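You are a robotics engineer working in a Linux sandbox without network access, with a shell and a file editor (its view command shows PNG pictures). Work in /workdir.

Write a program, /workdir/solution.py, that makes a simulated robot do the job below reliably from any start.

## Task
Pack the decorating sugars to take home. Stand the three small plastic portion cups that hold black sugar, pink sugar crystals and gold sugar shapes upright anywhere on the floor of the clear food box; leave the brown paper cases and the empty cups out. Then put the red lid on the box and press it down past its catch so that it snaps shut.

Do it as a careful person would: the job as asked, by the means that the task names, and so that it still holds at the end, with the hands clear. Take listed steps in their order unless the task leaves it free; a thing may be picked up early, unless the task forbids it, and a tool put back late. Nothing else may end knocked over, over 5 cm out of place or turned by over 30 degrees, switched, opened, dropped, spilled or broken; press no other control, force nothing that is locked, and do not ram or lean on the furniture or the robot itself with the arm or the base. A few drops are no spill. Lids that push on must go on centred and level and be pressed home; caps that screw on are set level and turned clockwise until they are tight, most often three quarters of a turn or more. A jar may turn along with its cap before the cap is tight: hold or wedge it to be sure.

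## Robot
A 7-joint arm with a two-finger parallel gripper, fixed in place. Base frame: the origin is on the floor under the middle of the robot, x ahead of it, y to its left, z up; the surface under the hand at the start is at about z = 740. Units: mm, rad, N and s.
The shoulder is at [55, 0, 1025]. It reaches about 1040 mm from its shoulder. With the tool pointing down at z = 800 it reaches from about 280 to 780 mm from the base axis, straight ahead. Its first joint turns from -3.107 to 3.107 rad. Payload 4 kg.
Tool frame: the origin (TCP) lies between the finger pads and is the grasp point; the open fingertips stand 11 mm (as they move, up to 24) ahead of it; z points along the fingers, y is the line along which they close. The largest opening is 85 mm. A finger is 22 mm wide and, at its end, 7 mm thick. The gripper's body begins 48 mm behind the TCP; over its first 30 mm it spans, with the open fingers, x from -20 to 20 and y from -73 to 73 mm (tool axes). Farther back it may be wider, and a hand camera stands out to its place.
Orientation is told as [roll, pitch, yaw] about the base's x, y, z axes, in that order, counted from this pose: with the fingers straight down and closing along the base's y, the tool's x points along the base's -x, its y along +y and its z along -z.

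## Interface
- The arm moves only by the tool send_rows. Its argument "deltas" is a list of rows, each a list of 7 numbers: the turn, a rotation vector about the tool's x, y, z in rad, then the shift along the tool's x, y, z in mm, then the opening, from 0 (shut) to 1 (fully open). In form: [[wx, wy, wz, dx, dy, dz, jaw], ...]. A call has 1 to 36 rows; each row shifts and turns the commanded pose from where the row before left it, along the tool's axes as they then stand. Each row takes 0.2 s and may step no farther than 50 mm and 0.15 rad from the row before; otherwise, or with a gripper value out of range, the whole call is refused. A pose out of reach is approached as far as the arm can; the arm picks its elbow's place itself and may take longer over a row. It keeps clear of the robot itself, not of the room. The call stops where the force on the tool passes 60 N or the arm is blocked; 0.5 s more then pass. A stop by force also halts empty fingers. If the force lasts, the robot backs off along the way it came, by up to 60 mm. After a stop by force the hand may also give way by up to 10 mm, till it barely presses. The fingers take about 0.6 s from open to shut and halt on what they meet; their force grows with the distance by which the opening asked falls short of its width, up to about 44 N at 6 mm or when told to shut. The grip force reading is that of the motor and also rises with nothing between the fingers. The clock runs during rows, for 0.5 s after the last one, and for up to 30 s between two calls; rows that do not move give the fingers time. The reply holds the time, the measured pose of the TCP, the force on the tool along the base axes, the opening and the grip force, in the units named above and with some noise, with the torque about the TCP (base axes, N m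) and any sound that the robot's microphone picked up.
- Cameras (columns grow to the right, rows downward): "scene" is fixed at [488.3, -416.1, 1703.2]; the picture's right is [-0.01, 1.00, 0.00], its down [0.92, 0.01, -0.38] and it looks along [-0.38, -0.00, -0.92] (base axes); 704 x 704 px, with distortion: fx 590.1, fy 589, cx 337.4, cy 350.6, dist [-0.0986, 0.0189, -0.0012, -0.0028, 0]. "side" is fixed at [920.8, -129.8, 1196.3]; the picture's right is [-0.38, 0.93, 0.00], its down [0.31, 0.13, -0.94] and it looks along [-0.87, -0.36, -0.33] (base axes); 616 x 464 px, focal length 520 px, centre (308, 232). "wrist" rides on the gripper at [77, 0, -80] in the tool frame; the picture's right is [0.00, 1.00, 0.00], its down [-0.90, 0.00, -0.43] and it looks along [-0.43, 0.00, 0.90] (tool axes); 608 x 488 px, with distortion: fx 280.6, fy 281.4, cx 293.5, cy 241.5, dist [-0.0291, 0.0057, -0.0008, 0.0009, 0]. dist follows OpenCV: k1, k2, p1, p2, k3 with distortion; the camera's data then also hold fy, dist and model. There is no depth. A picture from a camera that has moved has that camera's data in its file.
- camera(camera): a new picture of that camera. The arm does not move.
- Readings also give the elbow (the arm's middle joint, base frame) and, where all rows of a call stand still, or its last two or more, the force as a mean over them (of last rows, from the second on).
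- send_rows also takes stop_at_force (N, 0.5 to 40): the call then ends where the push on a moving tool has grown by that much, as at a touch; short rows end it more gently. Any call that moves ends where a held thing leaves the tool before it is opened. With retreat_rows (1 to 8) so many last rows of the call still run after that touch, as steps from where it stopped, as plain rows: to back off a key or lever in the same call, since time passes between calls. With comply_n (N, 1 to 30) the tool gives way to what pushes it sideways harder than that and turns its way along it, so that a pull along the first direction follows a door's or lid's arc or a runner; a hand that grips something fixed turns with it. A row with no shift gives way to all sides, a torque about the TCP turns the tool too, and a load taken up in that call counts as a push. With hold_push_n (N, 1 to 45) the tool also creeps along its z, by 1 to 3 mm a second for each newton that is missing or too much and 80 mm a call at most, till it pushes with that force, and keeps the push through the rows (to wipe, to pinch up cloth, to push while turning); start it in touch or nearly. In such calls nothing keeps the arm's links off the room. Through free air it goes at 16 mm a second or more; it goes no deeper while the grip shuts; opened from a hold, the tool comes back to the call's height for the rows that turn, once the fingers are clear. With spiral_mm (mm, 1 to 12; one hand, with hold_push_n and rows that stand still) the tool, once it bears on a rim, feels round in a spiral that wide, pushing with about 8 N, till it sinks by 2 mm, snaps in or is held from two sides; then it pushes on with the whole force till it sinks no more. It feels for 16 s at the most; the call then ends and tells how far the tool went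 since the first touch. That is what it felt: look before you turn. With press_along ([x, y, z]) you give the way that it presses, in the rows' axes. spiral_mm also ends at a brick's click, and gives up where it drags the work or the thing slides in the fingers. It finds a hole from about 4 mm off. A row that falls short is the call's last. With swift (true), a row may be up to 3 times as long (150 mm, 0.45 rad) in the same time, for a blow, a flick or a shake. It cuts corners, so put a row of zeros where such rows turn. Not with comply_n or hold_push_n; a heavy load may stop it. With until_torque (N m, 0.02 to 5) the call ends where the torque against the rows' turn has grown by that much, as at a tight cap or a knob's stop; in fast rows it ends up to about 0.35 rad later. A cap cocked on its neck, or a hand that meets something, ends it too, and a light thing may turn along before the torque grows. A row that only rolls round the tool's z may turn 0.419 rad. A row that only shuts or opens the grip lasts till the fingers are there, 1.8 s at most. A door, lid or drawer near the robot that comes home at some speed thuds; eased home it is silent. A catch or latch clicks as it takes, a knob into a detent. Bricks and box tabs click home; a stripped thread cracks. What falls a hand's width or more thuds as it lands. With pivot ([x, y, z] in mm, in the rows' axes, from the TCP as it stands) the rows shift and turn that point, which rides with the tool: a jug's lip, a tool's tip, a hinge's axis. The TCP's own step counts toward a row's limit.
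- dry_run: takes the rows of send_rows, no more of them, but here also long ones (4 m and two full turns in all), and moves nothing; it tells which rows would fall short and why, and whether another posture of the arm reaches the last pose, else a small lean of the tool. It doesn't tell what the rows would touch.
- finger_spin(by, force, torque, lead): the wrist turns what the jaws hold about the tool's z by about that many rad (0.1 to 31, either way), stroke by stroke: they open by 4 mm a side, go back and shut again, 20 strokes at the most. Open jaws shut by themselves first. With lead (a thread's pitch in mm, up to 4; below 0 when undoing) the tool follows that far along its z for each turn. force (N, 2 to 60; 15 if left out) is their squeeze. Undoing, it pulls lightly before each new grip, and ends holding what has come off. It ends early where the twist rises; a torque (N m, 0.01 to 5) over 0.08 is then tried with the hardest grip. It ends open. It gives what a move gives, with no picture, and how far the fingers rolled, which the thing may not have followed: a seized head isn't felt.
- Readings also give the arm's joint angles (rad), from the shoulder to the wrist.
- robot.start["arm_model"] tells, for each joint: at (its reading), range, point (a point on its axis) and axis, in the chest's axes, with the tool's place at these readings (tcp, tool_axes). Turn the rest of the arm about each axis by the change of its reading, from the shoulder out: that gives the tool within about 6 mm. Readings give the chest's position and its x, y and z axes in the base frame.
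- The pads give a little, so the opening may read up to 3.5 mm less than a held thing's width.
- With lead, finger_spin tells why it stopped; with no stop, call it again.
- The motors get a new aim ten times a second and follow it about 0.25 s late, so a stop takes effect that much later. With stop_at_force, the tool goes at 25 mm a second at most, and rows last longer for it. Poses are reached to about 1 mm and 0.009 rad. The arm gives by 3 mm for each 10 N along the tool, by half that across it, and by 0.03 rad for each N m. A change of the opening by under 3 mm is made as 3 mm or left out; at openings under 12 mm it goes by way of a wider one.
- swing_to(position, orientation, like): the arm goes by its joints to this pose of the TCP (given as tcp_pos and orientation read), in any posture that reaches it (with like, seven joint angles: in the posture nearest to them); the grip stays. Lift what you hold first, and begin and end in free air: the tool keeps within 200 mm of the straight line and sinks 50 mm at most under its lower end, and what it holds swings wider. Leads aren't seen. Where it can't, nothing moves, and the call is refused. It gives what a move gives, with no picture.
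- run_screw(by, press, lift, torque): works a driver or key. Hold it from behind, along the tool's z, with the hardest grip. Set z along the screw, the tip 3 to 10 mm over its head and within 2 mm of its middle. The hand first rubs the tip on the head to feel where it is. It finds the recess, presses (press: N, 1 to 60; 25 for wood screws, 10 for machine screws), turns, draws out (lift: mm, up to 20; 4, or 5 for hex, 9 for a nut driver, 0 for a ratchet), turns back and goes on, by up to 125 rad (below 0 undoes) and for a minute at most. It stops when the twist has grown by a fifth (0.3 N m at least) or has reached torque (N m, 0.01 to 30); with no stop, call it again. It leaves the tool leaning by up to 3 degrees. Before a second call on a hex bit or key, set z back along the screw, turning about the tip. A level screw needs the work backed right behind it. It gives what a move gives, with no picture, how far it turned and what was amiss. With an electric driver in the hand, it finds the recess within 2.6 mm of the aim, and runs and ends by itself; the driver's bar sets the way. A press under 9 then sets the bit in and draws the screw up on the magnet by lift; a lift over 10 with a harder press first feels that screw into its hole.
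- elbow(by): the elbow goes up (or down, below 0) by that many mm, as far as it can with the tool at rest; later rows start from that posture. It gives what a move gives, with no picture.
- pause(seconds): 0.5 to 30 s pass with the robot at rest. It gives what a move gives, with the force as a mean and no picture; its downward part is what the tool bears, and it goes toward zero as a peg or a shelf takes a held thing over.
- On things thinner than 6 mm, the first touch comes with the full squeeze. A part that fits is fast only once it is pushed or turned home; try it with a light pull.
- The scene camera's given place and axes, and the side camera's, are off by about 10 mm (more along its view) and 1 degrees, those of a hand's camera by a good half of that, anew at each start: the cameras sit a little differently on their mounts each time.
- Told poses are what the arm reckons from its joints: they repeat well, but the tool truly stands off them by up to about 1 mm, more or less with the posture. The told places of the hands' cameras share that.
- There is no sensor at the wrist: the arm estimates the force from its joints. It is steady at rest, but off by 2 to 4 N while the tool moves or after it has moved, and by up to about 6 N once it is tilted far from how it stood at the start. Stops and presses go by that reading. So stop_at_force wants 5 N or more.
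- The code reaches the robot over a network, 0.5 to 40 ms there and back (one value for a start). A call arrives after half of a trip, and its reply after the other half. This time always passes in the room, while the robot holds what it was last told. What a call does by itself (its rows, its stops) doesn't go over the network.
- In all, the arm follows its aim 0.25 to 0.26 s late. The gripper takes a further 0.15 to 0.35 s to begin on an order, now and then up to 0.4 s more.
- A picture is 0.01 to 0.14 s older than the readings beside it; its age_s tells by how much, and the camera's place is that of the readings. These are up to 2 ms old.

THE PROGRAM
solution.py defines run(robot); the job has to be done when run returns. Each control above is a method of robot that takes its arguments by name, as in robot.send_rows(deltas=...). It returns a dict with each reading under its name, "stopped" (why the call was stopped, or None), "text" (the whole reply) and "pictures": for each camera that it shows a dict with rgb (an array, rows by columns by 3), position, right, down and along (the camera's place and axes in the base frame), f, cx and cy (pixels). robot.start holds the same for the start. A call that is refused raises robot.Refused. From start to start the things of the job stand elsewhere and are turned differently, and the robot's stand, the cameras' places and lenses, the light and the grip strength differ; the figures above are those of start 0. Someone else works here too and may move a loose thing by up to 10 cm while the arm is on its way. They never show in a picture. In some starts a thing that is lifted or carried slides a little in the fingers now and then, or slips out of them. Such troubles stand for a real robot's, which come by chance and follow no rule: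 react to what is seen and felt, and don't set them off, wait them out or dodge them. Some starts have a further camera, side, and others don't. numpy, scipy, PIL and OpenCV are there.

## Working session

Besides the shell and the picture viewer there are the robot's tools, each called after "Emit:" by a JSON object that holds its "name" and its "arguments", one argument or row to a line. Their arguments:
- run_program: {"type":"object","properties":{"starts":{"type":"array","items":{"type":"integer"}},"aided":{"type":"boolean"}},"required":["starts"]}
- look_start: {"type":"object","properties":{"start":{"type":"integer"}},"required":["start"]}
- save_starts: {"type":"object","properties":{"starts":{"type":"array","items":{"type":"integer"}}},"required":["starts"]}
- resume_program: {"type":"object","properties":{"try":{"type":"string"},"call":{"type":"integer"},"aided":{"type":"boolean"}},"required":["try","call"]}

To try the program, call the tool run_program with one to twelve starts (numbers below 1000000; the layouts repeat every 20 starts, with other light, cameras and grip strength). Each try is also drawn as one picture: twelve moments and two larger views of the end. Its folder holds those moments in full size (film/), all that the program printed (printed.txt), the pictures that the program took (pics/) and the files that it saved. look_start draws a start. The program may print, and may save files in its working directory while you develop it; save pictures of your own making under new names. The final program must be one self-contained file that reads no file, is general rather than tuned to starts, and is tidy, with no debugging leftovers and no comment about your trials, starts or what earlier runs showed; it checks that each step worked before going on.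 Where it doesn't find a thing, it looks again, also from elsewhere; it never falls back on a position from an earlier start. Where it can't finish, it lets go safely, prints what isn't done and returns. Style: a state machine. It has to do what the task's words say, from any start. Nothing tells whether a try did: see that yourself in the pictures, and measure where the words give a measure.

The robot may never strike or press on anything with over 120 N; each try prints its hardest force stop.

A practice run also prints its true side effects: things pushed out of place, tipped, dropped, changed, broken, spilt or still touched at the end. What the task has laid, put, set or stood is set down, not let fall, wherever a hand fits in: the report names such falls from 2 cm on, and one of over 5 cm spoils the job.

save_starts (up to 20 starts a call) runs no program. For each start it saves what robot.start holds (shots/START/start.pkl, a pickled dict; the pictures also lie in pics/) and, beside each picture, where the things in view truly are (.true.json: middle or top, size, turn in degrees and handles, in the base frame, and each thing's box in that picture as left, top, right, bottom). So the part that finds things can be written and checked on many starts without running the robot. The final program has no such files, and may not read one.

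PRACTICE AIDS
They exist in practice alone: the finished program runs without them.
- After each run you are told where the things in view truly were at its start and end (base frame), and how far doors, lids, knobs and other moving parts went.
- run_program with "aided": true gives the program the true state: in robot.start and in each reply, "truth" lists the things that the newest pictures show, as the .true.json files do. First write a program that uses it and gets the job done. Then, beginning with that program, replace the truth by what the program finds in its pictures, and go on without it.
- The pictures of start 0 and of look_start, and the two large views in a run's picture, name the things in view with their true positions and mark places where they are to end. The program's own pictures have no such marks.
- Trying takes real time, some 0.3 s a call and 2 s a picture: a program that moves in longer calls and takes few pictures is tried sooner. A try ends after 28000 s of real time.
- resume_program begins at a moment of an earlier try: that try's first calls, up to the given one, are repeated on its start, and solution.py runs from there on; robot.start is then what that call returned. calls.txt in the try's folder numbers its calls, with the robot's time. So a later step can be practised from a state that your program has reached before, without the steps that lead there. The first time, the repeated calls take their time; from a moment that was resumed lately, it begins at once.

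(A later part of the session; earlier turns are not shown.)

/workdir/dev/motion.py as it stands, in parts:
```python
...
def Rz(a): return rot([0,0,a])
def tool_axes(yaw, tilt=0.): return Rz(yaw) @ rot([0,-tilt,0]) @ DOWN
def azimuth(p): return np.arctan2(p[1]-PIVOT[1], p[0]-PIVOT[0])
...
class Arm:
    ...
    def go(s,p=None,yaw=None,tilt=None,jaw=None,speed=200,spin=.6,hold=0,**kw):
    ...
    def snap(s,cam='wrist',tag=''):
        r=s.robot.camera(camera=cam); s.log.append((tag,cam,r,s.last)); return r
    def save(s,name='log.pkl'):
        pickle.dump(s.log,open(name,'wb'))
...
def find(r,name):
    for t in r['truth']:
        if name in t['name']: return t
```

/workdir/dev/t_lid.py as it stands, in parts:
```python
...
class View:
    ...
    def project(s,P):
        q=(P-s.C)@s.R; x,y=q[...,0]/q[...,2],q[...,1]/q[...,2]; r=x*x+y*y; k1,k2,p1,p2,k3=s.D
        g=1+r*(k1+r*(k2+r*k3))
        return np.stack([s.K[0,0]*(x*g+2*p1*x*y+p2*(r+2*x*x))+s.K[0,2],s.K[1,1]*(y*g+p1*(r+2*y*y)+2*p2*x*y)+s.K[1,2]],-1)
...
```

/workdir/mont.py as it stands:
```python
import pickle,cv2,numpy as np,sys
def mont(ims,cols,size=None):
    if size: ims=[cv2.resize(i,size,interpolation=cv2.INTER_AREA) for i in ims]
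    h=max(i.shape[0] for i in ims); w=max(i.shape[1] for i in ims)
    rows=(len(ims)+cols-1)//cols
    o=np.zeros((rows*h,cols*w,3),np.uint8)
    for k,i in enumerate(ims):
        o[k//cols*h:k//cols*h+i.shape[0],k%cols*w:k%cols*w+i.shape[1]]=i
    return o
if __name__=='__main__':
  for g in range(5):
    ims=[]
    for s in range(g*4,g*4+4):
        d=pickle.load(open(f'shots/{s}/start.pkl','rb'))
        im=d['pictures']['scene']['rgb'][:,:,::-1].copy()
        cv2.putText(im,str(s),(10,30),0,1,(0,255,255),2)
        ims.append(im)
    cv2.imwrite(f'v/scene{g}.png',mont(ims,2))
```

Emit:
{"name": "save_starts", "arguments": {
  "starts": [20,21,22,23,24,25,26,27,28,29,30,31,32,33,34,35,36,37,38,39]
}}

```text
shots/20: start.pkl, pics/000_scene.true.json, pics/000_wrist.true.json, pics/000_side.true.json
shots/21: start.pkl, pics/000_scene.true.json, pics/000_wrist.true.json, pics/000_side.true.json
shots/22: start.pkl, pics/000_scene.true.json, pics/000_wrist.true.json, pics/000_side.true.json
shots/23: start.pkl, pics/000_scene.true.json, pics/000_wrist.true.json, pics/000_side.true.json
shots/24: start.pkl, pics/000_scene.true.json, pics/000_wrist.true.json, pics/000_side.true.json
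shots/25: start.pkl, pics/000_scene.true.json, pics/000_wrist.true.json, pics/000_side.true.json
shots/26: start.pkl, pics/000_scene.true.json, pics/000_wrist.true.json, pics/000_side.true.json
shots/27: start.pkl, pics/000_scene.true.json, pics/000_wrist.true.json, pics/000_side.true.json
shots/28: start.pkl, pics/000_scene.true.json, pics/000_wrist.true.json, pics/000_side.true.json
shots/29: start.pkl, pics/000_scene.true.json, pics/000_wrist.true.json, pics/000_side.true.json
shots/30: start.pkl, pics/000_scene.true.json, pics/000_wrist.true.json, pics/000_side.true.json
shots/31: start.pkl, pics/000_scene.true.json, pics/000_wrist.true.json, pics/000_side.true.json
shots/32: start.pkl, pics/000_scene.true.json, pics/000_wrist.true.json, pics/000_side.true.json
shots/33: start.pkl, pics/000_scene.true.json, pics/000_wrist.true.json, pics/000_side.true.json
shots/34: start.pkl, pics/000_scene.true.json, pics/000_wrist.true.json, pics/000_side.true.json
shots/35: start.pkl, pics/000_scene.true.json, pics/000_wrist.true.json, pics/000_side.true.json
shots/36: start.pkl, pics/000_scene.true.json, pics/000_wrist.true.json, pics/000_side.true.json
shots/37: start.pkl, pics/000_scene.true.json, pics/000_wrist.true.json, pics/000_side.true.json
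shots/38: start.pkl, pics/000_scene.true.json, pics/000_wrist.true.json, pics/000_side.true.json
shots/39: start.pkl, pics/000_scene.true.json, pics/000_wrist.true.json, pics/000_side.true.json
```

```bash
cd /workdir && cat > a.py <<'E'
import sys; sys.path.insert(0,'dev')
from t_lid import *
from mont import mont
import json
def flat(v,c,z,half,step):
    g=np.arange(-half,half,step); X,Y=np.meshgrid(g+c[0],g+c[1]); uv=v.project(np.stack([X,Y,0*X+z],-1)).astype(np.float32)
    return cv2.remap(v.rgb,uv[...,0],uv[...,1],cv2.INTER_CUBIC)
ims=[]
for s in range(20,40,2):
    d=pickle.load(open(f'shots/{s}/start.pkl','rb')); T={'truth':json.load(open(f'shots/{s}/pics/000_scene.true.json'))['things']}
    for n in ('black','pink','gold'):
        t=find(T,n+' sugar'); ims.append(flat(View(d['pictures']['scene']),t['centre'],770,50,.66)[:,:,::-1] if t else np.zeros((152,152,3),np.uint8))
for s in [0,5,9,10,14,15,18,19][:7]:
    L=pickle.load(open(f'runs/011_start{s}/log.pkl','rb'))
    for k,n in enumerate(('black','pink','gold')):
        r=L[6+k][2]; ims.append(flat(View(r['pictures']['wrist']),find(r,n+' sugar')['centre'],770,33,.435)[:,:,::-1])
cv2.imwrite('v/a.png',mont(ims,9))
E
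python3 a.py
```

```text
(no output)
```

View /workdir/v/a.png

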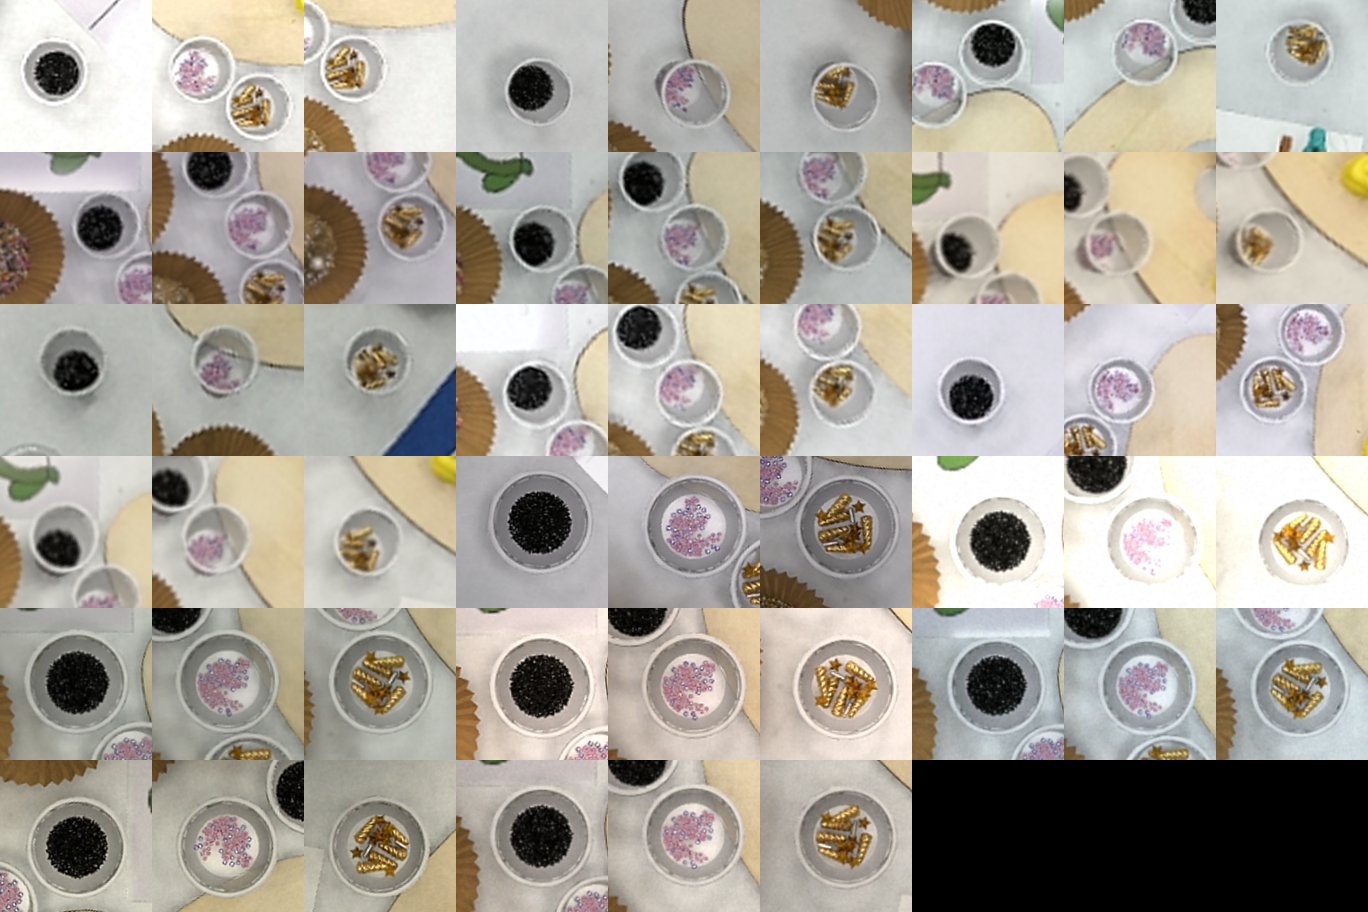

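```bash
cd /workdir && cat > a.py <<'E'
import sys; sys.path.insert(0,'dev')
from t_lid import *
from mont import mont
def flat(v,c,z,half,step,yaw=0):
    g=np.arange(-half,half,step); X,Y=np.meshgrid(g,g); P=np.stack([X,Y,0*X],-1)@Rz(yaw).T+[c[0],c[1],z]; uv=v.project(P).astype(np.float32)
    return cv2.remap(v.rgb,uv[...,0],uv[...,1],cv2.INTER_CUBIC)
ims=[]
for s in [0,5,9,10,14,15,18,19]:
    L=pickle.load(open(f'runs/011_start{s}/log.pkl','rb'))
    r=L[4][2]; t=find(r,'take-home'); im=flat(View(r['pictures']['wrist']),t['centre'],808,100,.53,np.radians(t['yaw']))[:,:,::-1].astype(float)
    m=np.median(im); ims.append(np.clip((im-m)*2+150,0,255).astype(np.uint8))
cv2.imwrite('v/a.png',mont(ims,4))
for s in range(40):
    d=pickle.load(open(f'shots/{s}/start.pkl','rb'))
    print(s,[int(np.percentile(d['pictures'][c]['rgb'][...,1],80)) for c in ('scene','wrist')],end=' ')
E
python3 a.py
```

```text
0 [186, 202] 1 [207, 219] 2 [212, 243] 3 [185, 207] 4 [204, 224] 5 [213, 255] 6 [228, 255] 7 [223, 215] 8 [195, 194] 9 [229, 178] 10 [182, 198] 11 [209, 227] 12 [199, 188] 13 [209, 187] 14 [201, 219] 15 [187, 205] 16 [222, 211] 17 [197, 212] 18 [179, 229] 19 [203, 181] 20 [244, 174] 21 [232, 227] 22 [197, 172] 23 [196, 200] 24 [213, 181] 25 [202, 208] 26 [186, 212] 27 [190, 217] 28 [191, 190] 29 [218, 239] 30 [219, 249] 31 [254, 183] 32 [184, 200] 33 [214, 218] 34 [230, 213] 35 [208, 213] 36 [217, 219] 37 [199, 236] 38 [211, 194] 39 [194, 180] 
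```

View /workdir/v/a.png

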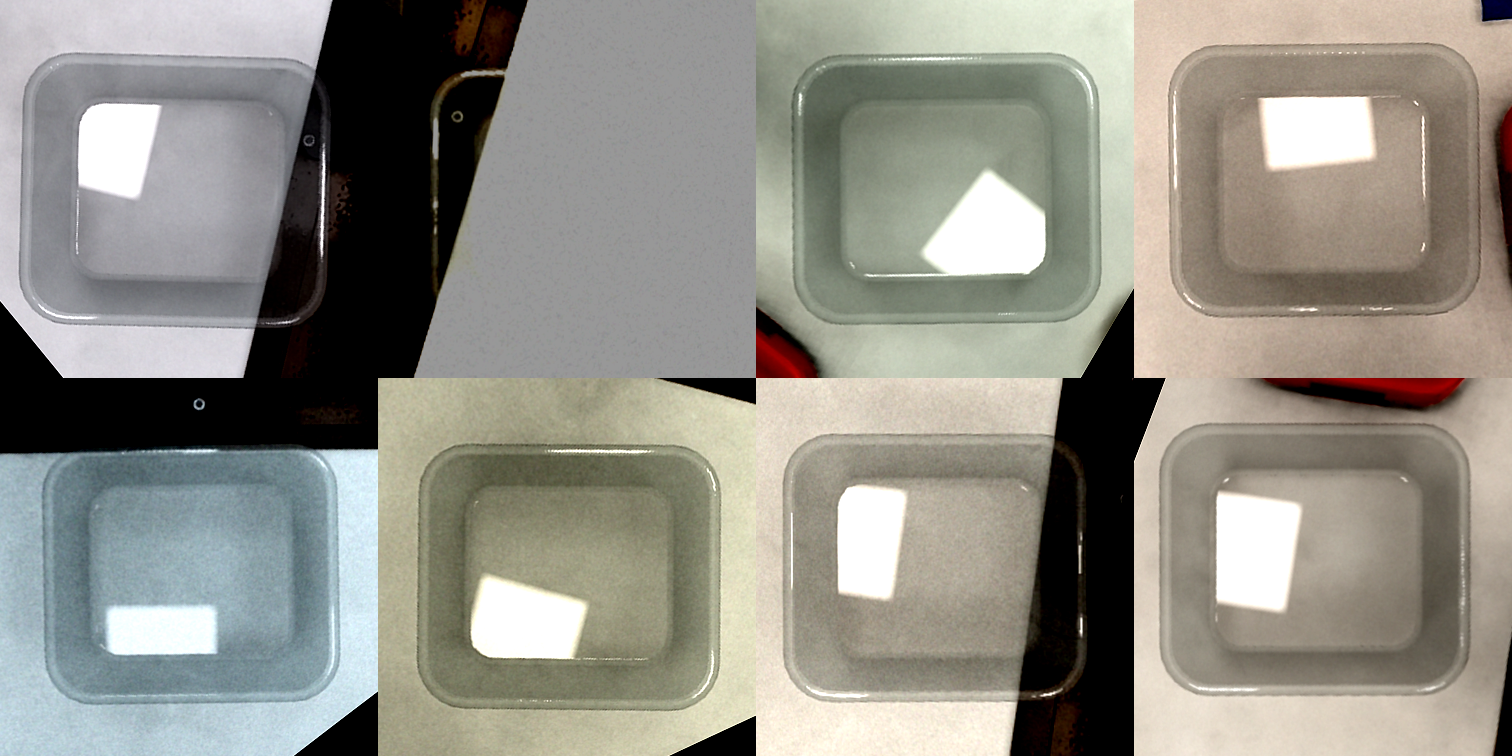

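```bash
cd /workdir && cat > a.py <<'E'
import pickle,cv2,numpy as np
from mont import mont
ims=[]
L=pickle.load(open(f'runs/011_start5/log.pkl','rb'))
for k in [0,3,4,5,7,9]:
    ims.append(L[k][2]['pictures']['wrist']['rgb'][:,:,::-1])
for s in (5,6,30):
    ims.append(pickle.load(open(f'shots/{s}/start.pkl','rb'))['pictures']['wrist']['rgb'][:,:,::-1])
cv2.imwrite('v/a.png',mont(ims,3,(456,366)))
for s in [0,5,9,10,14,15,18,19]:
    L=pickle.load(open(f'runs/011_start{s}/log.pkl','rb'))
    print(s,[(int(np.percentile(l[2]['pictures']['wrist']['rgb'][...,1],75)),int(l[2]['pictures']['wrist']['rgb'].mean())) for l in L[:10]])
E
python3 a.py
```

```text
0 [(174, 110), (165, 108), (169, 104), (179, 108), (174, 101), (177, 105), (175, 133), (190, 143), (170, 127), (193, 141)]
5 [(255, 183), (255, 172), (254, 156), (255, 161), (255, 166), (255, 172), (255, 190), (255, 189), (255, 188), (255, 196)]
9 [(176, 120), (173, 108), (177, 105), (178, 118), (204, 133), (184, 118), (180, 132), (178, 128), (187, 135), (210, 151)]
10 [(210, 129), (215, 138), (207, 144), (193, 127), (177, 109), (186, 114), (225, 167), (199, 146), (229, 166), (185, 133)]
14 [(180, 103), (208, 130), (192, 123), (224, 132), (198, 118), (209, 124), (202, 142), (214, 149), (217, 151), (215, 154)]
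15 [(181, 104), (170, 114), (158, 93), (197, 127), (180, 116), (174, 100), (202, 144), (196, 138), (190, 132), (191, 133)]
18 [(195, 115), (196, 123), (189, 127), (206, 126), (203, 118), (218, 130), (194, 141), (203, 147), (194, 138), (194, 140)]
19 [(194, 137), (182, 116), (186, 112), (203, 126), (213, 129), (202, 122), (204, 157), (196, 146), (201, 147), (205, 148)]
```

View /workdir/v/a.png

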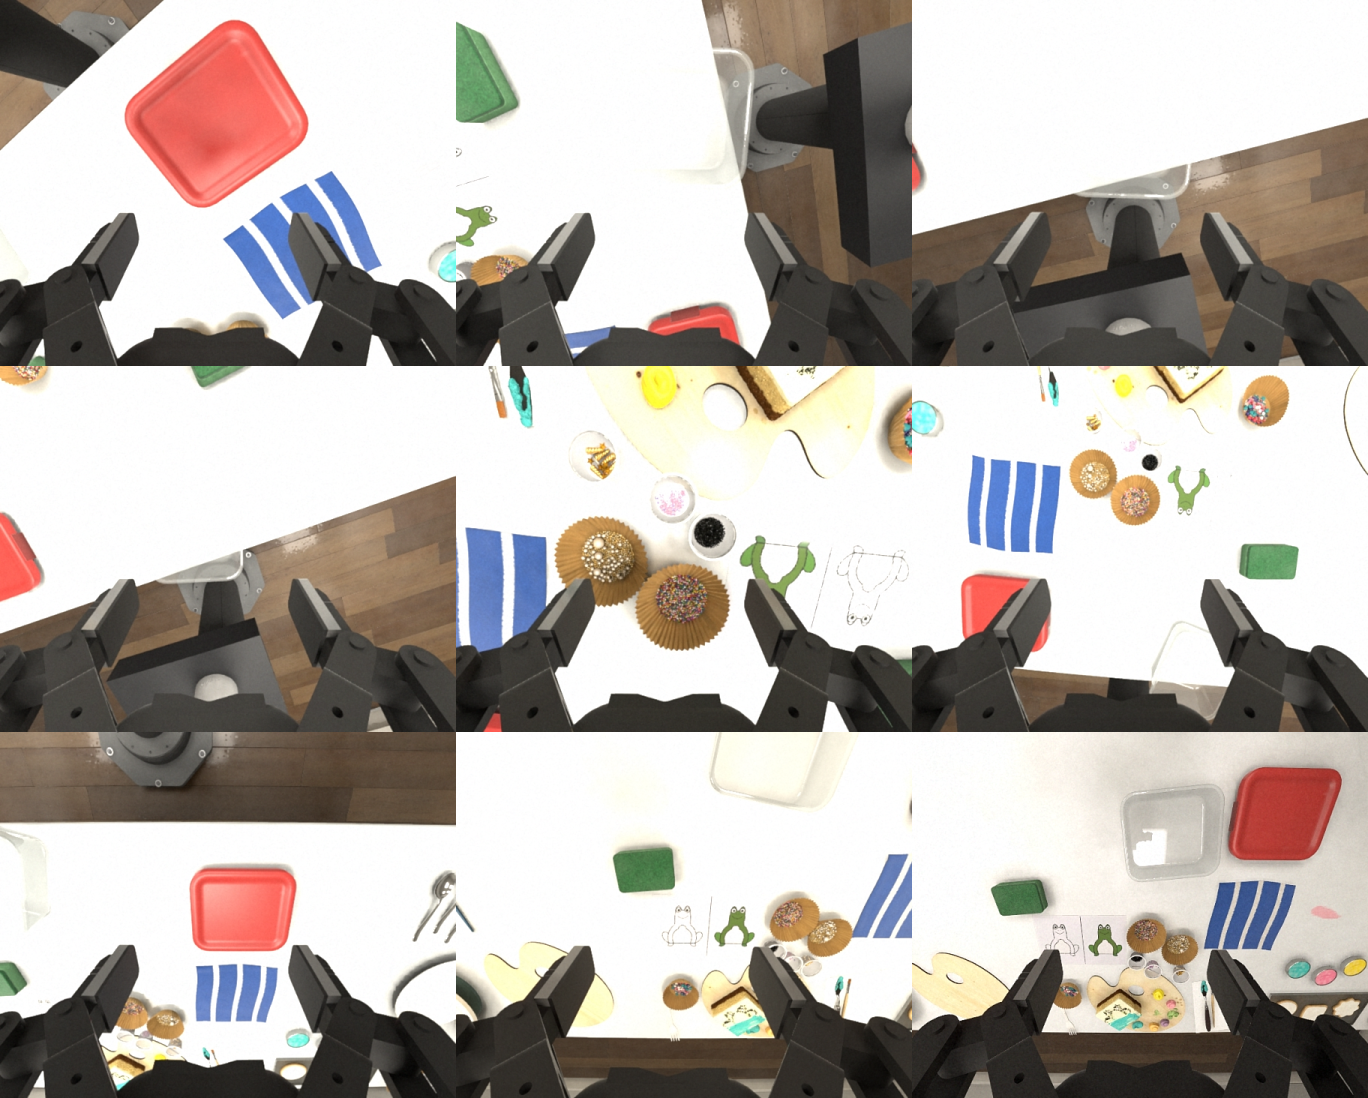

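```bash
cd /workdir && cat > dev/e11.py <<'E'
def view(a,xy,z,twist,tilt,tag,jaw=85):
    yaw=azimuth(xy)+np.pi+twist
    p=np.array([xy[0],xy[1],z])-tool_axes(yaw,tilt)@[77,0,-80]
    r=a.go(p,yaw,tilt,jaw=jaw,speed=220,spin=.7,hold=1)
    if np.linalg.norm(a.p-p)>3: print('short',tag,a.p-p,r['stopped'],r['joint angles'])
    return a.snap(tag=tag)
def run(robot):
    a=Arm(robot); S=robot.start
    b=find(S,'take-home')['centre']
    view(a,b,1030,2.5,-.2,'a'); a.snap(); a.snap()
    view(a,b,960,2.5,-.2,'a'); view(a,b,960,2.5,-.2,'a',0); view(a,b,945,2.5,0,'a')
    view(a,b,960,2.5,-.45,'a'); view(a,b,960,1.5,-.3,'a'); view(a,b,960,0,-.3,'a'); view(a,b,960,0,-.6,'a')
    view(a,np.array(b)+[60,0,0],960,0,0,'a'); view(a,np.array(b)+[0,0,0],1200,2.5,-.2,'a')
    a.save()
E
cat dev/motion.py dev/e11.py > solution.py
```

```text
(no output)
```

Emit:
{"name": "run_program", "arguments": {
  "starts": [5],
  "aided": true
}}

```text
start 5: the program ran to its end; ended at 23 s after 22 calls; force stops 0; side effects: none; picture: runs/013_start5/film.png
truly, at the start (base frame, mm): portion cup of black sugar middle [797.0, 33.0, 755.0], turned 90.0 degrees; box top [414.0, -93.0, 744.0], turned -17.0 degrees; portion cup of pink sugar crystals middle [825.0, 73.0, 755.0], turned 90.0 degrees; portion cup of gold sugar shapes middle [853.0, 142.0, 755.0], turned -169.0 degrees; take-home box middle [414.0, -93.0, 774.0], turned -17.0 degrees; lid middle [480.0, 290.0, 758.0], turned 90.0 degrees; wiping cloth middle [692.0, 288.0, 741.0], its own corners [[776.0, 198.0, 742.0], [781.0, 367.0, 742.0], [613.0, 374.0, 741.0], [608.0, 205.0, 741.0]], 100% lying open
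truly, at the end (base frame, mm): portion cup of black sugar middle [797.0, 33.0, 755.0], turned 90.0 degrees; box top [414.0, -93.0, 744.0], turned -17.0 degrees; portion cup of pink sugar crystals middle [825.0, 73.0, 755.0], turned 90.0 degrees; portion cup of gold sugar shapes middle [853.0, 142.0, 755.0], turned -169.0 degrees; take-home box middle [414.0, -93.0, 774.0], turned -17.0 degrees; table sponge middle [637.0, -215.0, 756.0]
short a [-23.92   5.93   8.4 ] None [-0.072, 0.208, 0.213, 2.527, -0.689, 0.065, 0.693]
```

```bash
cd /workdir && cat > a.py <<'E'
import pickle,cv2,numpy as np
from mont import mont
L=pickle.load(open(f'runs/012_start5/log.pkl','rb'))
ims=[l[2]['pictures']['wrist']['rgb'][:,:,::-1] for l in L]
print([round(float(i[440:480,280:320].mean()),1) for i in ims])
ims=[(255*(i/255.)**5).astype(np.uint8) for i in ims]
cv2.imwrite('v/a.png',mont(ims,4,(340,273)))
E
python3 a.py
```

```text
Traceback (most recent call last):
  File "/workdir/a.py", line 3, in <module>
    L=pickle.load(open(f'runs/012_start5/log.pkl','rb'))
                  ~~~~^^^^^^^^^^^^^^^^^^^^^^^^^^^^^^^^^
FileNotFoundError: [Errno 2] No such file or directory: 'runs/012_start5/log.pkl'
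```

View /workdir/v/a.png

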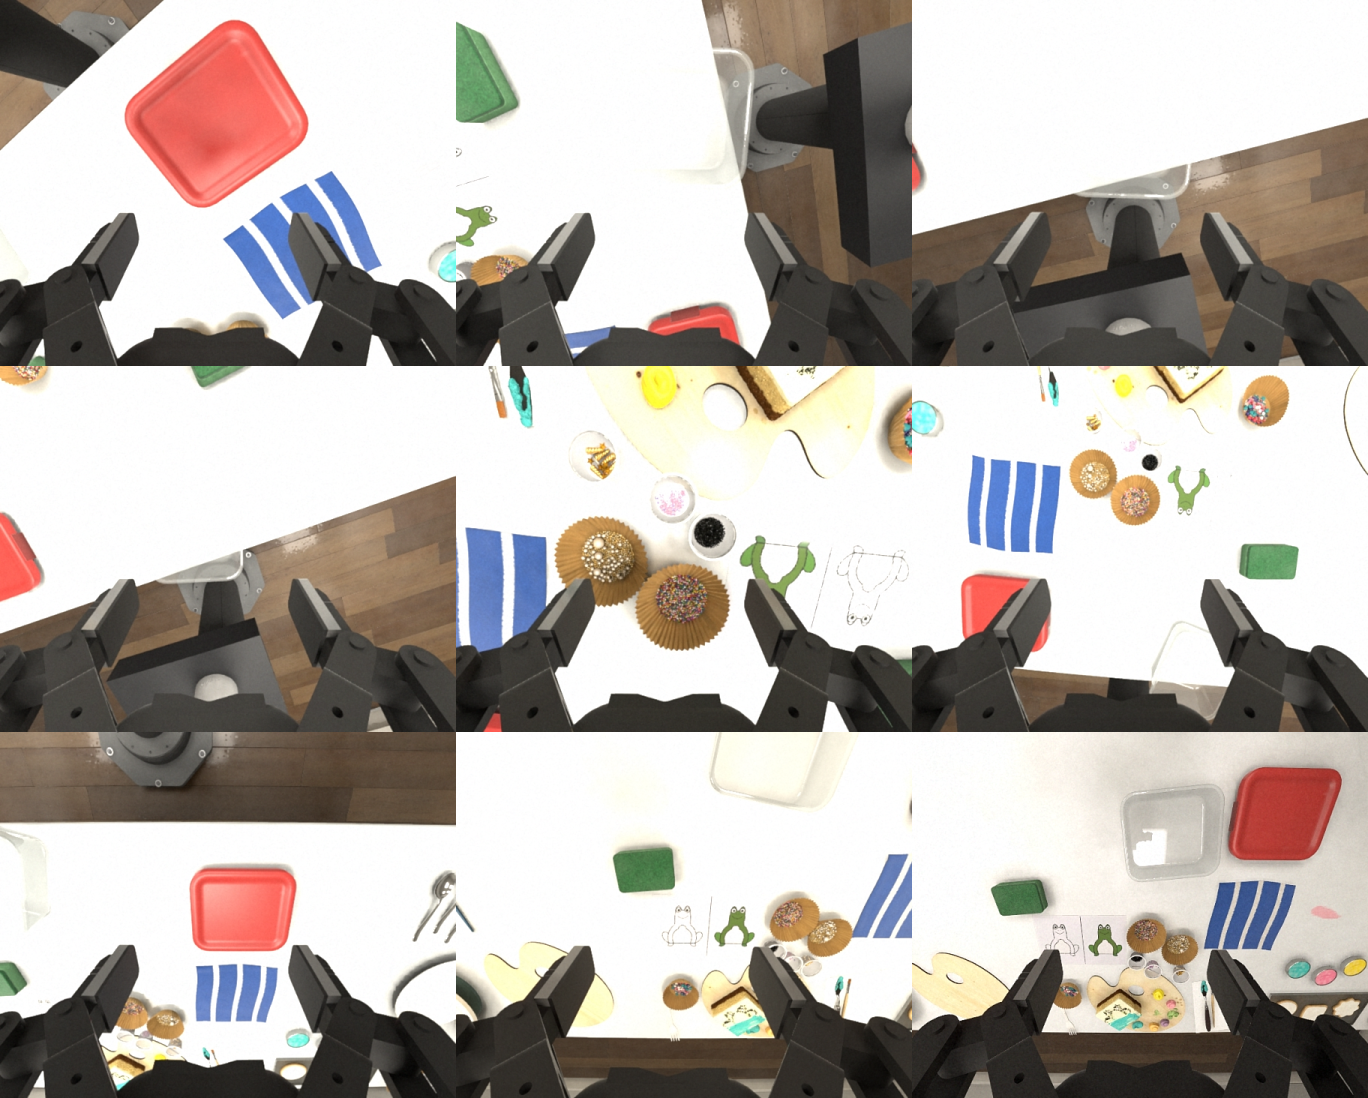

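```bash
cd /workdir && ls && cat dev/motion.py && cat a.py && cat dev/t_lid.py
```

```text
a.py
dev
dump.py
mont.py
pics
runs
shots
solution.py
start0
v
import numpy as np, cv2, pickle
from scipy.spatial.transform import Rotation
np.set_printoptions(precision=2, suppress=True, linewidth=160)
DOWN = np.diag([-1.0, 1.0, -1.0])
PIVOT = np.array([60.0, 0.0])
def wrap(a): return (a + np.pi) % (2*np.pi) - np.pi
def rot(v): return Rotation.from_rotvec(v).as_matrix()
def Rz(a): return rot([0,0,a])
def tool_axes(yaw, tilt=0.): return Rz(yaw) @ rot([0,-tilt,0]) @ DOWN
def azimuth(p): return np.arctan2(p[1]-PIVOT[1], p[0]-PIVOT[0])
def twist_of(p,yaw): return wrap(yaw-azimuth(p)-np.pi)
class Arm:
    def __init__(s, robot):
        s.robot=robot; s.jaw=85.; s.log=[]; s.take(robot.start)
    def take(s,r):
        s.last=r; s.p=np.array(r['tcp_pos'],float); s.R=Rotation.from_euler('xyz', r['orientation']).as_matrix() @ DOWN
        s.yaw=np.arctan2(-s.R[0,1],s.R[1,1]); s.tilt=np.arctan2(s.R[:2,2]@[np.cos(s.yaw),np.sin(s.yaw)],-s.R[2,2])
        return r
    def send(s, rows, **kw):
        for i in range(0,len(rows),36):
            r=s.take(s.robot.send_rows(deltas=[[float(x) for x in r] for r in rows[i:i+36]], **kw))
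            if r['stopped']: break
        return r
    def go(s,p=None,yaw=None,tilt=None,jaw=None,speed=200,spin=.6,hold=0,**kw):
        p=s.p if p is None else np.array(p,float); yaw=s.yaw if yaw is None else yaw; tilt=s.tilt if tilt is None else tilt
        if jaw is not None: s.jaw=jaw
        q7=s.last['joint angles'][6]
        t0=q7+wrap(twist_of(s.p,s.yaw)-q7); t1=twist_of(p,yaw)
        if abs(wrap(t1-t0))<.3: t1=t0+wrap(t1-t0)
        A=np.array([azimuth(s.p),np.hypot(*(s.p[:2]-PIVOT)),s.p[2],t0,s.tilt]); B=np.array([azimuth(p),np.hypot(*(p[:2]-PIVOT)),p[2],t1,tilt])
        def at(u):
            az,r,z,tw,ti=A+u*(B-A)
            return np.array([PIVOT[0]+r*np.cos(az),PIVOT[1]+r*np.sin(az),z]),tool_axes(az+np.pi+tw,ti)
        d=B-A
        n=max(np.sqrt((d[0]*max(A[1],B[1]))**2+d[1]**2+d[2]**2)/speed,np.hypot(d[0]+d[3],d[4])/spin)/.2
        n=max(1,int(np.ceil(n)))
        w=np.minimum(np.minimum(np.arange(1,n+3),np.arange(n+2,0,-1)),3.) if n>1 else np.ones(1)
        P,R=s.p,s.R; rows=[]
        for u in np.cumsum(w)/w.sum():
            P2,R2=at(u); rows.append([*Rotation.from_matrix(R.T@R2).as_rotvec(),*(R.T@(P2-P)),s.jaw/85]); P,R=P2,R2
        rows+=[[0]*6+[s.jaw/85]]*hold
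        return s.send(rows,**kw)
    def fine(s,p,yaw=None,tilt=None,tol=.5,**kw):
        p=np.array(p,float); yaw=s.yaw if yaw is None else yaw; tilt=s.tilt if tilt is None else tilt
        for k in range(3):
            r=s.go(p,yaw,tilt,hold=1,**kw)
            if r['stopped'] or (np.linalg.norm(s.p-p)<tol and np.linalg.norm(Rotation.from_matrix(s.R.T@tool_axes(yaw,tilt)).as_rotvec())<.005): break
        return r
    def grip(s,w,n=2):
        s.jaw=w; return s.send([[0]*6+[w/85]]*n)
    def shift(s,d,n=1,hold=0,**kw):
        return s.send([[0,0,0,*(s.R.T@np.array(d,float)/n),s.jaw/85]]*n+[[0]*6+[s.jaw/85]]*hold,**kw)
    def show(s,tag=''):
        r=s.last
        print(tag,'t',r['clock'],'p',s.p,'rpy',r['orientation'],'F',r['force'],'op',r['opening'],'ff',r['finger_force'],(r['stopped'] or '')[:50], snd(r))
    def snap(s,cam='wrist',tag=''):
        r=s.robot.camera(camera=cam); s.log.append((tag,cam,r,s.last)); return r
    def save(s,name='log.pkl'):
        pickle.dump(s.log,open(name,'wb'))
KNOWN=('stopped', 'text', 'clock', 'tcp_pos', 'orientation', 'force', 'moment', 'opening', 'finger_force', 'joint angles', 'elbow', "joints allow a turn about the tool's z of", 'chest position', 'chest axes', 'truth', 'pictures','mean force')
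def snd(r): return [(k,r[k]) for k in r if k not in KNOWN] or ''
def truth(r,*names):
    for t in r['truth']:
        if t['name'] in names: print('    T',t['name'],t.get('centre'),t.get('yaw'),t.get('tilt'),t.get('foot_top_z'))
def find(r,name):
    for t in r['truth']:
        if name in t['name']: return t
import pickle,cv2,numpy as np
from mont import mont
L=pickle.load(open(f'runs/012_start5/log.pkl','rb'))
ims=[l[2]['pictures']['wrist']['rgb'][:,:,::-1] for l in L]
print([round(float(i[440:480,280:320].mean()),1) for i in ims])
ims=[(255*(i/255.)**5).astype(np.uint8) for i in ims]
cv2.imwrite('v/a.png',mont(ims,4,(340,273)))
import sys,pickle,cv2,numpy as np
sys.path.insert(0,'dev')
from motion import *
from scipy.optimize import least_squares
from scipy import ndimage
class View:
    def __init__(s,pic,fix=np.zeros(6)):
        s.pic=pic; s.rgb=pic['rgb']
        ax=Rotation.from_matrix(np.array([pic['right'],pic['down'],pic['along']],float).T).as_matrix()
        s.R=ax@rot(fix[3:]); s.C=np.array(pic['position'],float)+ax@fix[:3]
        s.K=np.array([[pic['f'],0,pic['cx']],[0,pic.get('fy',pic['f']),pic['cy']],[0,0,1.]]); s.D=np.array(pic.get('dist',np.zeros(5)),float)
    def project(s,P):
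        q=(P-s.C)@s.R; x,y=q[...,0]/q[...,2],q[...,1]/q[...,2]; r=x*x+y*y; k1,k2,p1,p2,k3=s.D
        g=1+r*(k1+r*(k2+r*k3))
        return np.stack([s.K[0,0]*(x*g+2*p1*x*y+p2*(r+2*x*x))+s.K[0,2],s.K[1,1]*(y*g+p1*(r+2*y*y)+2*p2*x*y)+s.K[1,2]],-1)
    def ideal(s,uv):
        n=cv2.undistortPoints(np.asarray(uv,float).reshape(-1,1,2),s.K,s.D).reshape(-1,2); return np.c_[n,np.ones(len(n))]
def outline(hx,hy,r,step=3):
    P=[];N=[]
    for k,(a,b) in enumerate([(hx,hy),(hy,hx)]*2):
        t=np.arange(-(b-r),b-r,step); an=np.arange(0,np.pi/2,step/r)
        p=np.r_[np.c_[np.full_like(t,a),t],np.c_[a-r+r*np.cos(an),b-r+r*np.sin(an)]]; n=np.r_[np.c_[np.ones_like(t),0*t],np.c_[np.cos(an),np.sin(an)]]
        Q=Rz(k*np.pi/2)[:2,:2]; P.append(p@Q.T); N.append(n@Q.T)
    return np.vstack(P),np.vstack(N)
def sdf(q,hx,hy,r):
    d=np.abs(q[:,:2])-[hx-r,hy-r]; return np.hypot(*np.maximum(d,0).T)+np.minimum(d.max(1),0)-r
def sample(im,uv): return ndimage.map_coordinates(im,[uv[...,1],uv[...,0]],order=1,cval=np.nan)
def lid_edges(v,pose,ch,reach=14):
    P,N=outline(85.,75.,24.); Q=Rz(pose[2])
    P3=np.c_[P,np.full(len(P),765.)]@Q.T+[pose[0],pose[1],0]; N3=np.c_[N,0*P[:,0]]@Q.T
    u=v.project(P3); t=v.project(P3+np.cross([0,0,1],N3))-u; n=np.c_[t[:,1],-t[:,0]]; n/=np.linalg.norm(n,axis=1)[:,None]
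    n*=np.sign(((v.project(P3+N3)-u)*n).sum(1))[:,None]
    f=v.rgb.astype(float); im=(f[...,0]-(f[...,1]+f[...,2])/2) if ch==0 else -f[...,1]
    ts=np.arange(-reach,reach+.01,.25); pr=sample(im,u[:,None]+ts[:,None]*n[:,None])
    g=-ndimage.gaussian_filter1d(pr,3,axis=1,order=1)*4; ok=np.isfinite(g).all(1); g=np.nan_to_num(g)
    k=g[:,1:-1].argmax(1)+1; i=np.arange(len(k)); a,b,c=g[i,k-1],g[i,k],g[i,k+1]
    d=ts[k]+.25*.5*(a-c)/(a-2*b+c-1e-9)
    ok&=b>8
    return (u+d[:,None]*n)[ok]
if __name__=='__main__':
  for ch in (0,1):
    D=[]
    for s in [0,5,9,10,14,15,18,19]:
        L=pickle.load(open(f'runs/011_start{s}/log.pkl','rb')); S=L[7][2]
        pk=find(S,'pink sugar'); ly=np.radians(pk['yaw']); t=find(L[1][2],'lid'); pose=np.array([*t['centre'][:2],np.radians(t['yaw'])])
        pics=[L[k][2]['pictures']['wrist'] for k in range(3)]
        E=[View(p).ideal(lid_edges(View(p),pose,ch)) for p in pics]
        D.append((s,pose,pics,E))
    def res(x,shape,pics,E):
        hx,hy,r,rho=shape; o=[]
        for p,e in zip(pics,E):
            v=View(p,x[3:9]*[1,1,1,.001,.001,.001]); d=e@v.R.T; k=(767-rho-v.C[2])/d[:,2]; P=v.C+k[:,None]*d
            q=(P-[x[0],x[1],0])@Rz(x[2]); sd=lambda q:sdf(q,hx-rho,hy-rho,r-rho); s0=sd(q)
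            tan=(s0-sd(q-.1*(d/-d[:,2:])@Rz(x[2])))/.1
            o.append(s0-rho*np.sqrt(1+tan**2))
        return np.concatenate(o)
    def allres(X):
        return np.concatenate([np.r_[res(X[4+9*i:13+9*i],X[:4],d[2],d[3]),X[7+9*i:10+9*i]/5*.5,X[10+9*i:13+9*i]/10*.5] for i,d in enumerate(D)])
    X0=np.r_[85,75,24,3,np.concatenate([np.r_[d[1],np.zeros(6)] for d in D])]
    r=least_squares(allres,X0,loss='soft_l1',f_scale=.3,x_scale=np.r_[1,1,1,1,np.tile([1,1,.01,1,1,1,3,3,3],len(D))])
    print('shape',r.x[:4])
    for i,d in enumerate(D):
        x=r.x[4+9*i:13+9*i]; e=res(x,r.x[:4],d[2],d[3])
        print(d[0],(x[:3]-d[1])*[1,1,57.3],x[3:],'rms',np.round(1.48*np.median(abs(e)),3),len(e))
```

```bash
cd /workdir && cat dev/e6.py && cat dev/e10.py && cat dev/e11.py && cat mont.py && nproc && free -g
```

```text
def run(robot):
    a=Arm(robot); S=robot.start
    pk=find(S,'pink sugar'); b=find(S,'take-home')
    ly=np.radians(pk['yaw']); lc=np.array(pk['centre'])+Rz(ly-np.pi/2)@[-345,217,0]; lc[2]=0
    by=np.radians(b['yaw']); bc=np.array(b['centre']); bc[2]=0
    best=None
    for s1 in (0,np.pi):
        for s2 in (0,np.pi):
            g1=lc+Rz(ly+s1)@[79,0,0]; g2=bc+Rz(by+s2)@[79,0,0]
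            for f in (np.pi/2,-np.pi/2):
                y1=ly+s1+f; y2=by+s2+f
                sc=max(abs(twist_of(g1,y1)),abs(twist_of(g2,y2)))+10*(min(np.hypot(*(g1[:2]-PIVOT)),np.hypot(*(g2[:2]-PIVOT)))<250)
                if best is None or sc<best[0]: best=(sc,g1,y1,g2,y2)
    _,g1,y1,g2,y2=best
    Z=lambda z:np.array([0,0,z])
    a.go(g1+Z(950),y1,0,jaw=26)
    for k in range(3):
        a.fine(g1+Z(797),y1,0)
        a.shift([0,0,-14],10,stop_at_force=5); a.show('down')
        a.grip(0); a.show('shut')
        a.go(g1+Z(865),speed=40); a.show('up')
        if a.last['opening']>3:
            a.go(g2+Z(865),y2,0,speed=80,spin=.3); a.show('over')
        if a.last['opening']>3: break
        a.go(a.p+Z(80),jaw=26)
        t=find(a.snap(),'lid'); print('lost',t['centre'],t['yaw'],t['tilt'])
        return
    a.fine(g2+Z(858),y2,0); truth(a.snap(),'lid','take-home box')
    a.shift([0,0,-30],20,stop_at_force=5); a.show('seat');truth(a.snap(),'lid','take-home box');a.snap('side')
    a.grip(26); a.go(a.p+Z(70)); truth(a.snap(),'lid','take-home box');a.snap('side')
    a.go(bc+Z(860),jaw=0)
    a.shift([0,0,-40],20,stop_at_force=5); a.show('touch')
    for k in range(14):
        r=a.shift([0,0,-1.5],1,2); print(a.p[2],r['force'][2],snd(r),end='; ')
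        if r['force'][2]>45 or r['stopped']: break
    print()
    a.go(bc+Z(900),jaw=85); truth(a.snap(),'lid','take-home box');a.snap('side')
    a.save()
def view(a,xy,z,twist,tilt,tag):
    yaw=azimuth(xy)+np.pi+twist
    p=np.array([xy[0],xy[1],z])-tool_axes(yaw,tilt)@[77,0,-80]
    r=a.go(p,yaw,tilt,speed=220,spin=.7,hold=1)
    if np.linalg.norm(a.p-p)>3: print('short',tag,a.p-p,r['stopped'],r['joint angles'])
    return a.snap(tag=tag)
def run(robot):
    a=Arm(robot); S=robot.start
    pk=find(S,'pink sugar'); b=find(S,'take-home')
    ly=np.radians(pk['yaw']); lc=np.array(pk['centre'])+Rz(ly-np.pi/2)@[-345,217,0]
    s=np.sign(S['joint angles'][6])
    view(a,lc,1000,s*1.9,-.2,'lid'); view(a,lc,950,0,-.2,'lid'); view(a,lc,1000,-s*1.9,-.2,'lid')
    view(a,b['centre'],1030,-s*1.6,-.2,'box'); view(a,b['centre'],1030,0,-.2,'box')
    view(a,np.array(b['centre'])+[40,-50,0],1100,0,-.2,'box')
    for n in ('black','pink','gold'):
        c=np.array(find(S,n+' sugar')['centre'])
        view(a,c,950,0,-.25,n)
    view(a,np.array(pk['centre'])*.85,1150,0,-.3,'over')
    a.snap('scene','scene')
    a.save()
    a.go(a.p*[.4,.4,1]+[0,0,150],tilt=0)
def view(a,xy,z,twist,tilt,tag,jaw=85):
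    yaw=azimuth(xy)+np.pi+twist
    p=np.array([xy[0],xy[1],z])-tool_axes(yaw,tilt)@[77,0,-80]
    r=a.go(p,yaw,tilt,jaw=jaw,speed=220,spin=.7,hold=1)
    if np.linalg.norm(a.p-p)>3: print('short',tag,a.p-p,r['stopped'],r['joint angles'])
    return a.snap(tag=tag)
def run(robot):
    a=Arm(robot); S=robot.start
    b=find(S,'take-home')['centre']
    view(a,b,1030,2.5,-.2,'a'); a.snap(); a.snap()
    view(a,b,960,2.5,-.2,'a'); view(a,b,960,2.5,-.2,'a',0); view(a,b,945,2.5,0,'a')
    view(a,b,960,2.5,-.45,'a'); view(a,b,960,1.5,-.3,'a'); view(a,b,960,0,-.3,'a'); view(a,b,960,0,-.6,'a')
    view(a,np.array(b)+[60,0,0],960,0,0,'a'); view(a,np.array(b)+[0,0,0],1200,2.5,-.2,'a')
    a.save()
import pickle,cv2,numpy as np,sys
def mont(ims,cols,size=None):
    if size: ims=[cv2.resize(i,size,interpolation=cv2.INTER_AREA) for i in ims]
    h=max(i.shape[0] for i in ims); w=max(i.shape[1] for i in ims)
    rows=(len(ims)+cols-1)//cols
    o=np.zeros((rows*h,cols*w,3),np.uint8)
    for k,i in enumerate(ims):
        o[k//cols*h:k//cols*h+i.shape[0],k%cols*w:k%cols*w+i.shape[1]]=i
    return o
if __name__=='__main__':
  for g in range(5):
    ims=[]
    for s in range(g*4,g*4+4):
        d=pickle.load(open(f'shots/{s}/start.pkl','rb'))
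        im=d['pictures']['scene']['rgb'][:,:,::-1].copy()
        cv2.putText(im,str(s),(10,30),0,1,(0,255,255),2)
        ims.append(im)
    cv2.imwrite(f'v/scene{g}.png',mont(ims,2))
2
               total        used        free      shared  buff/cache   available
Mem:               3           0           3           0           0           3
Swap:              0           0           0
```

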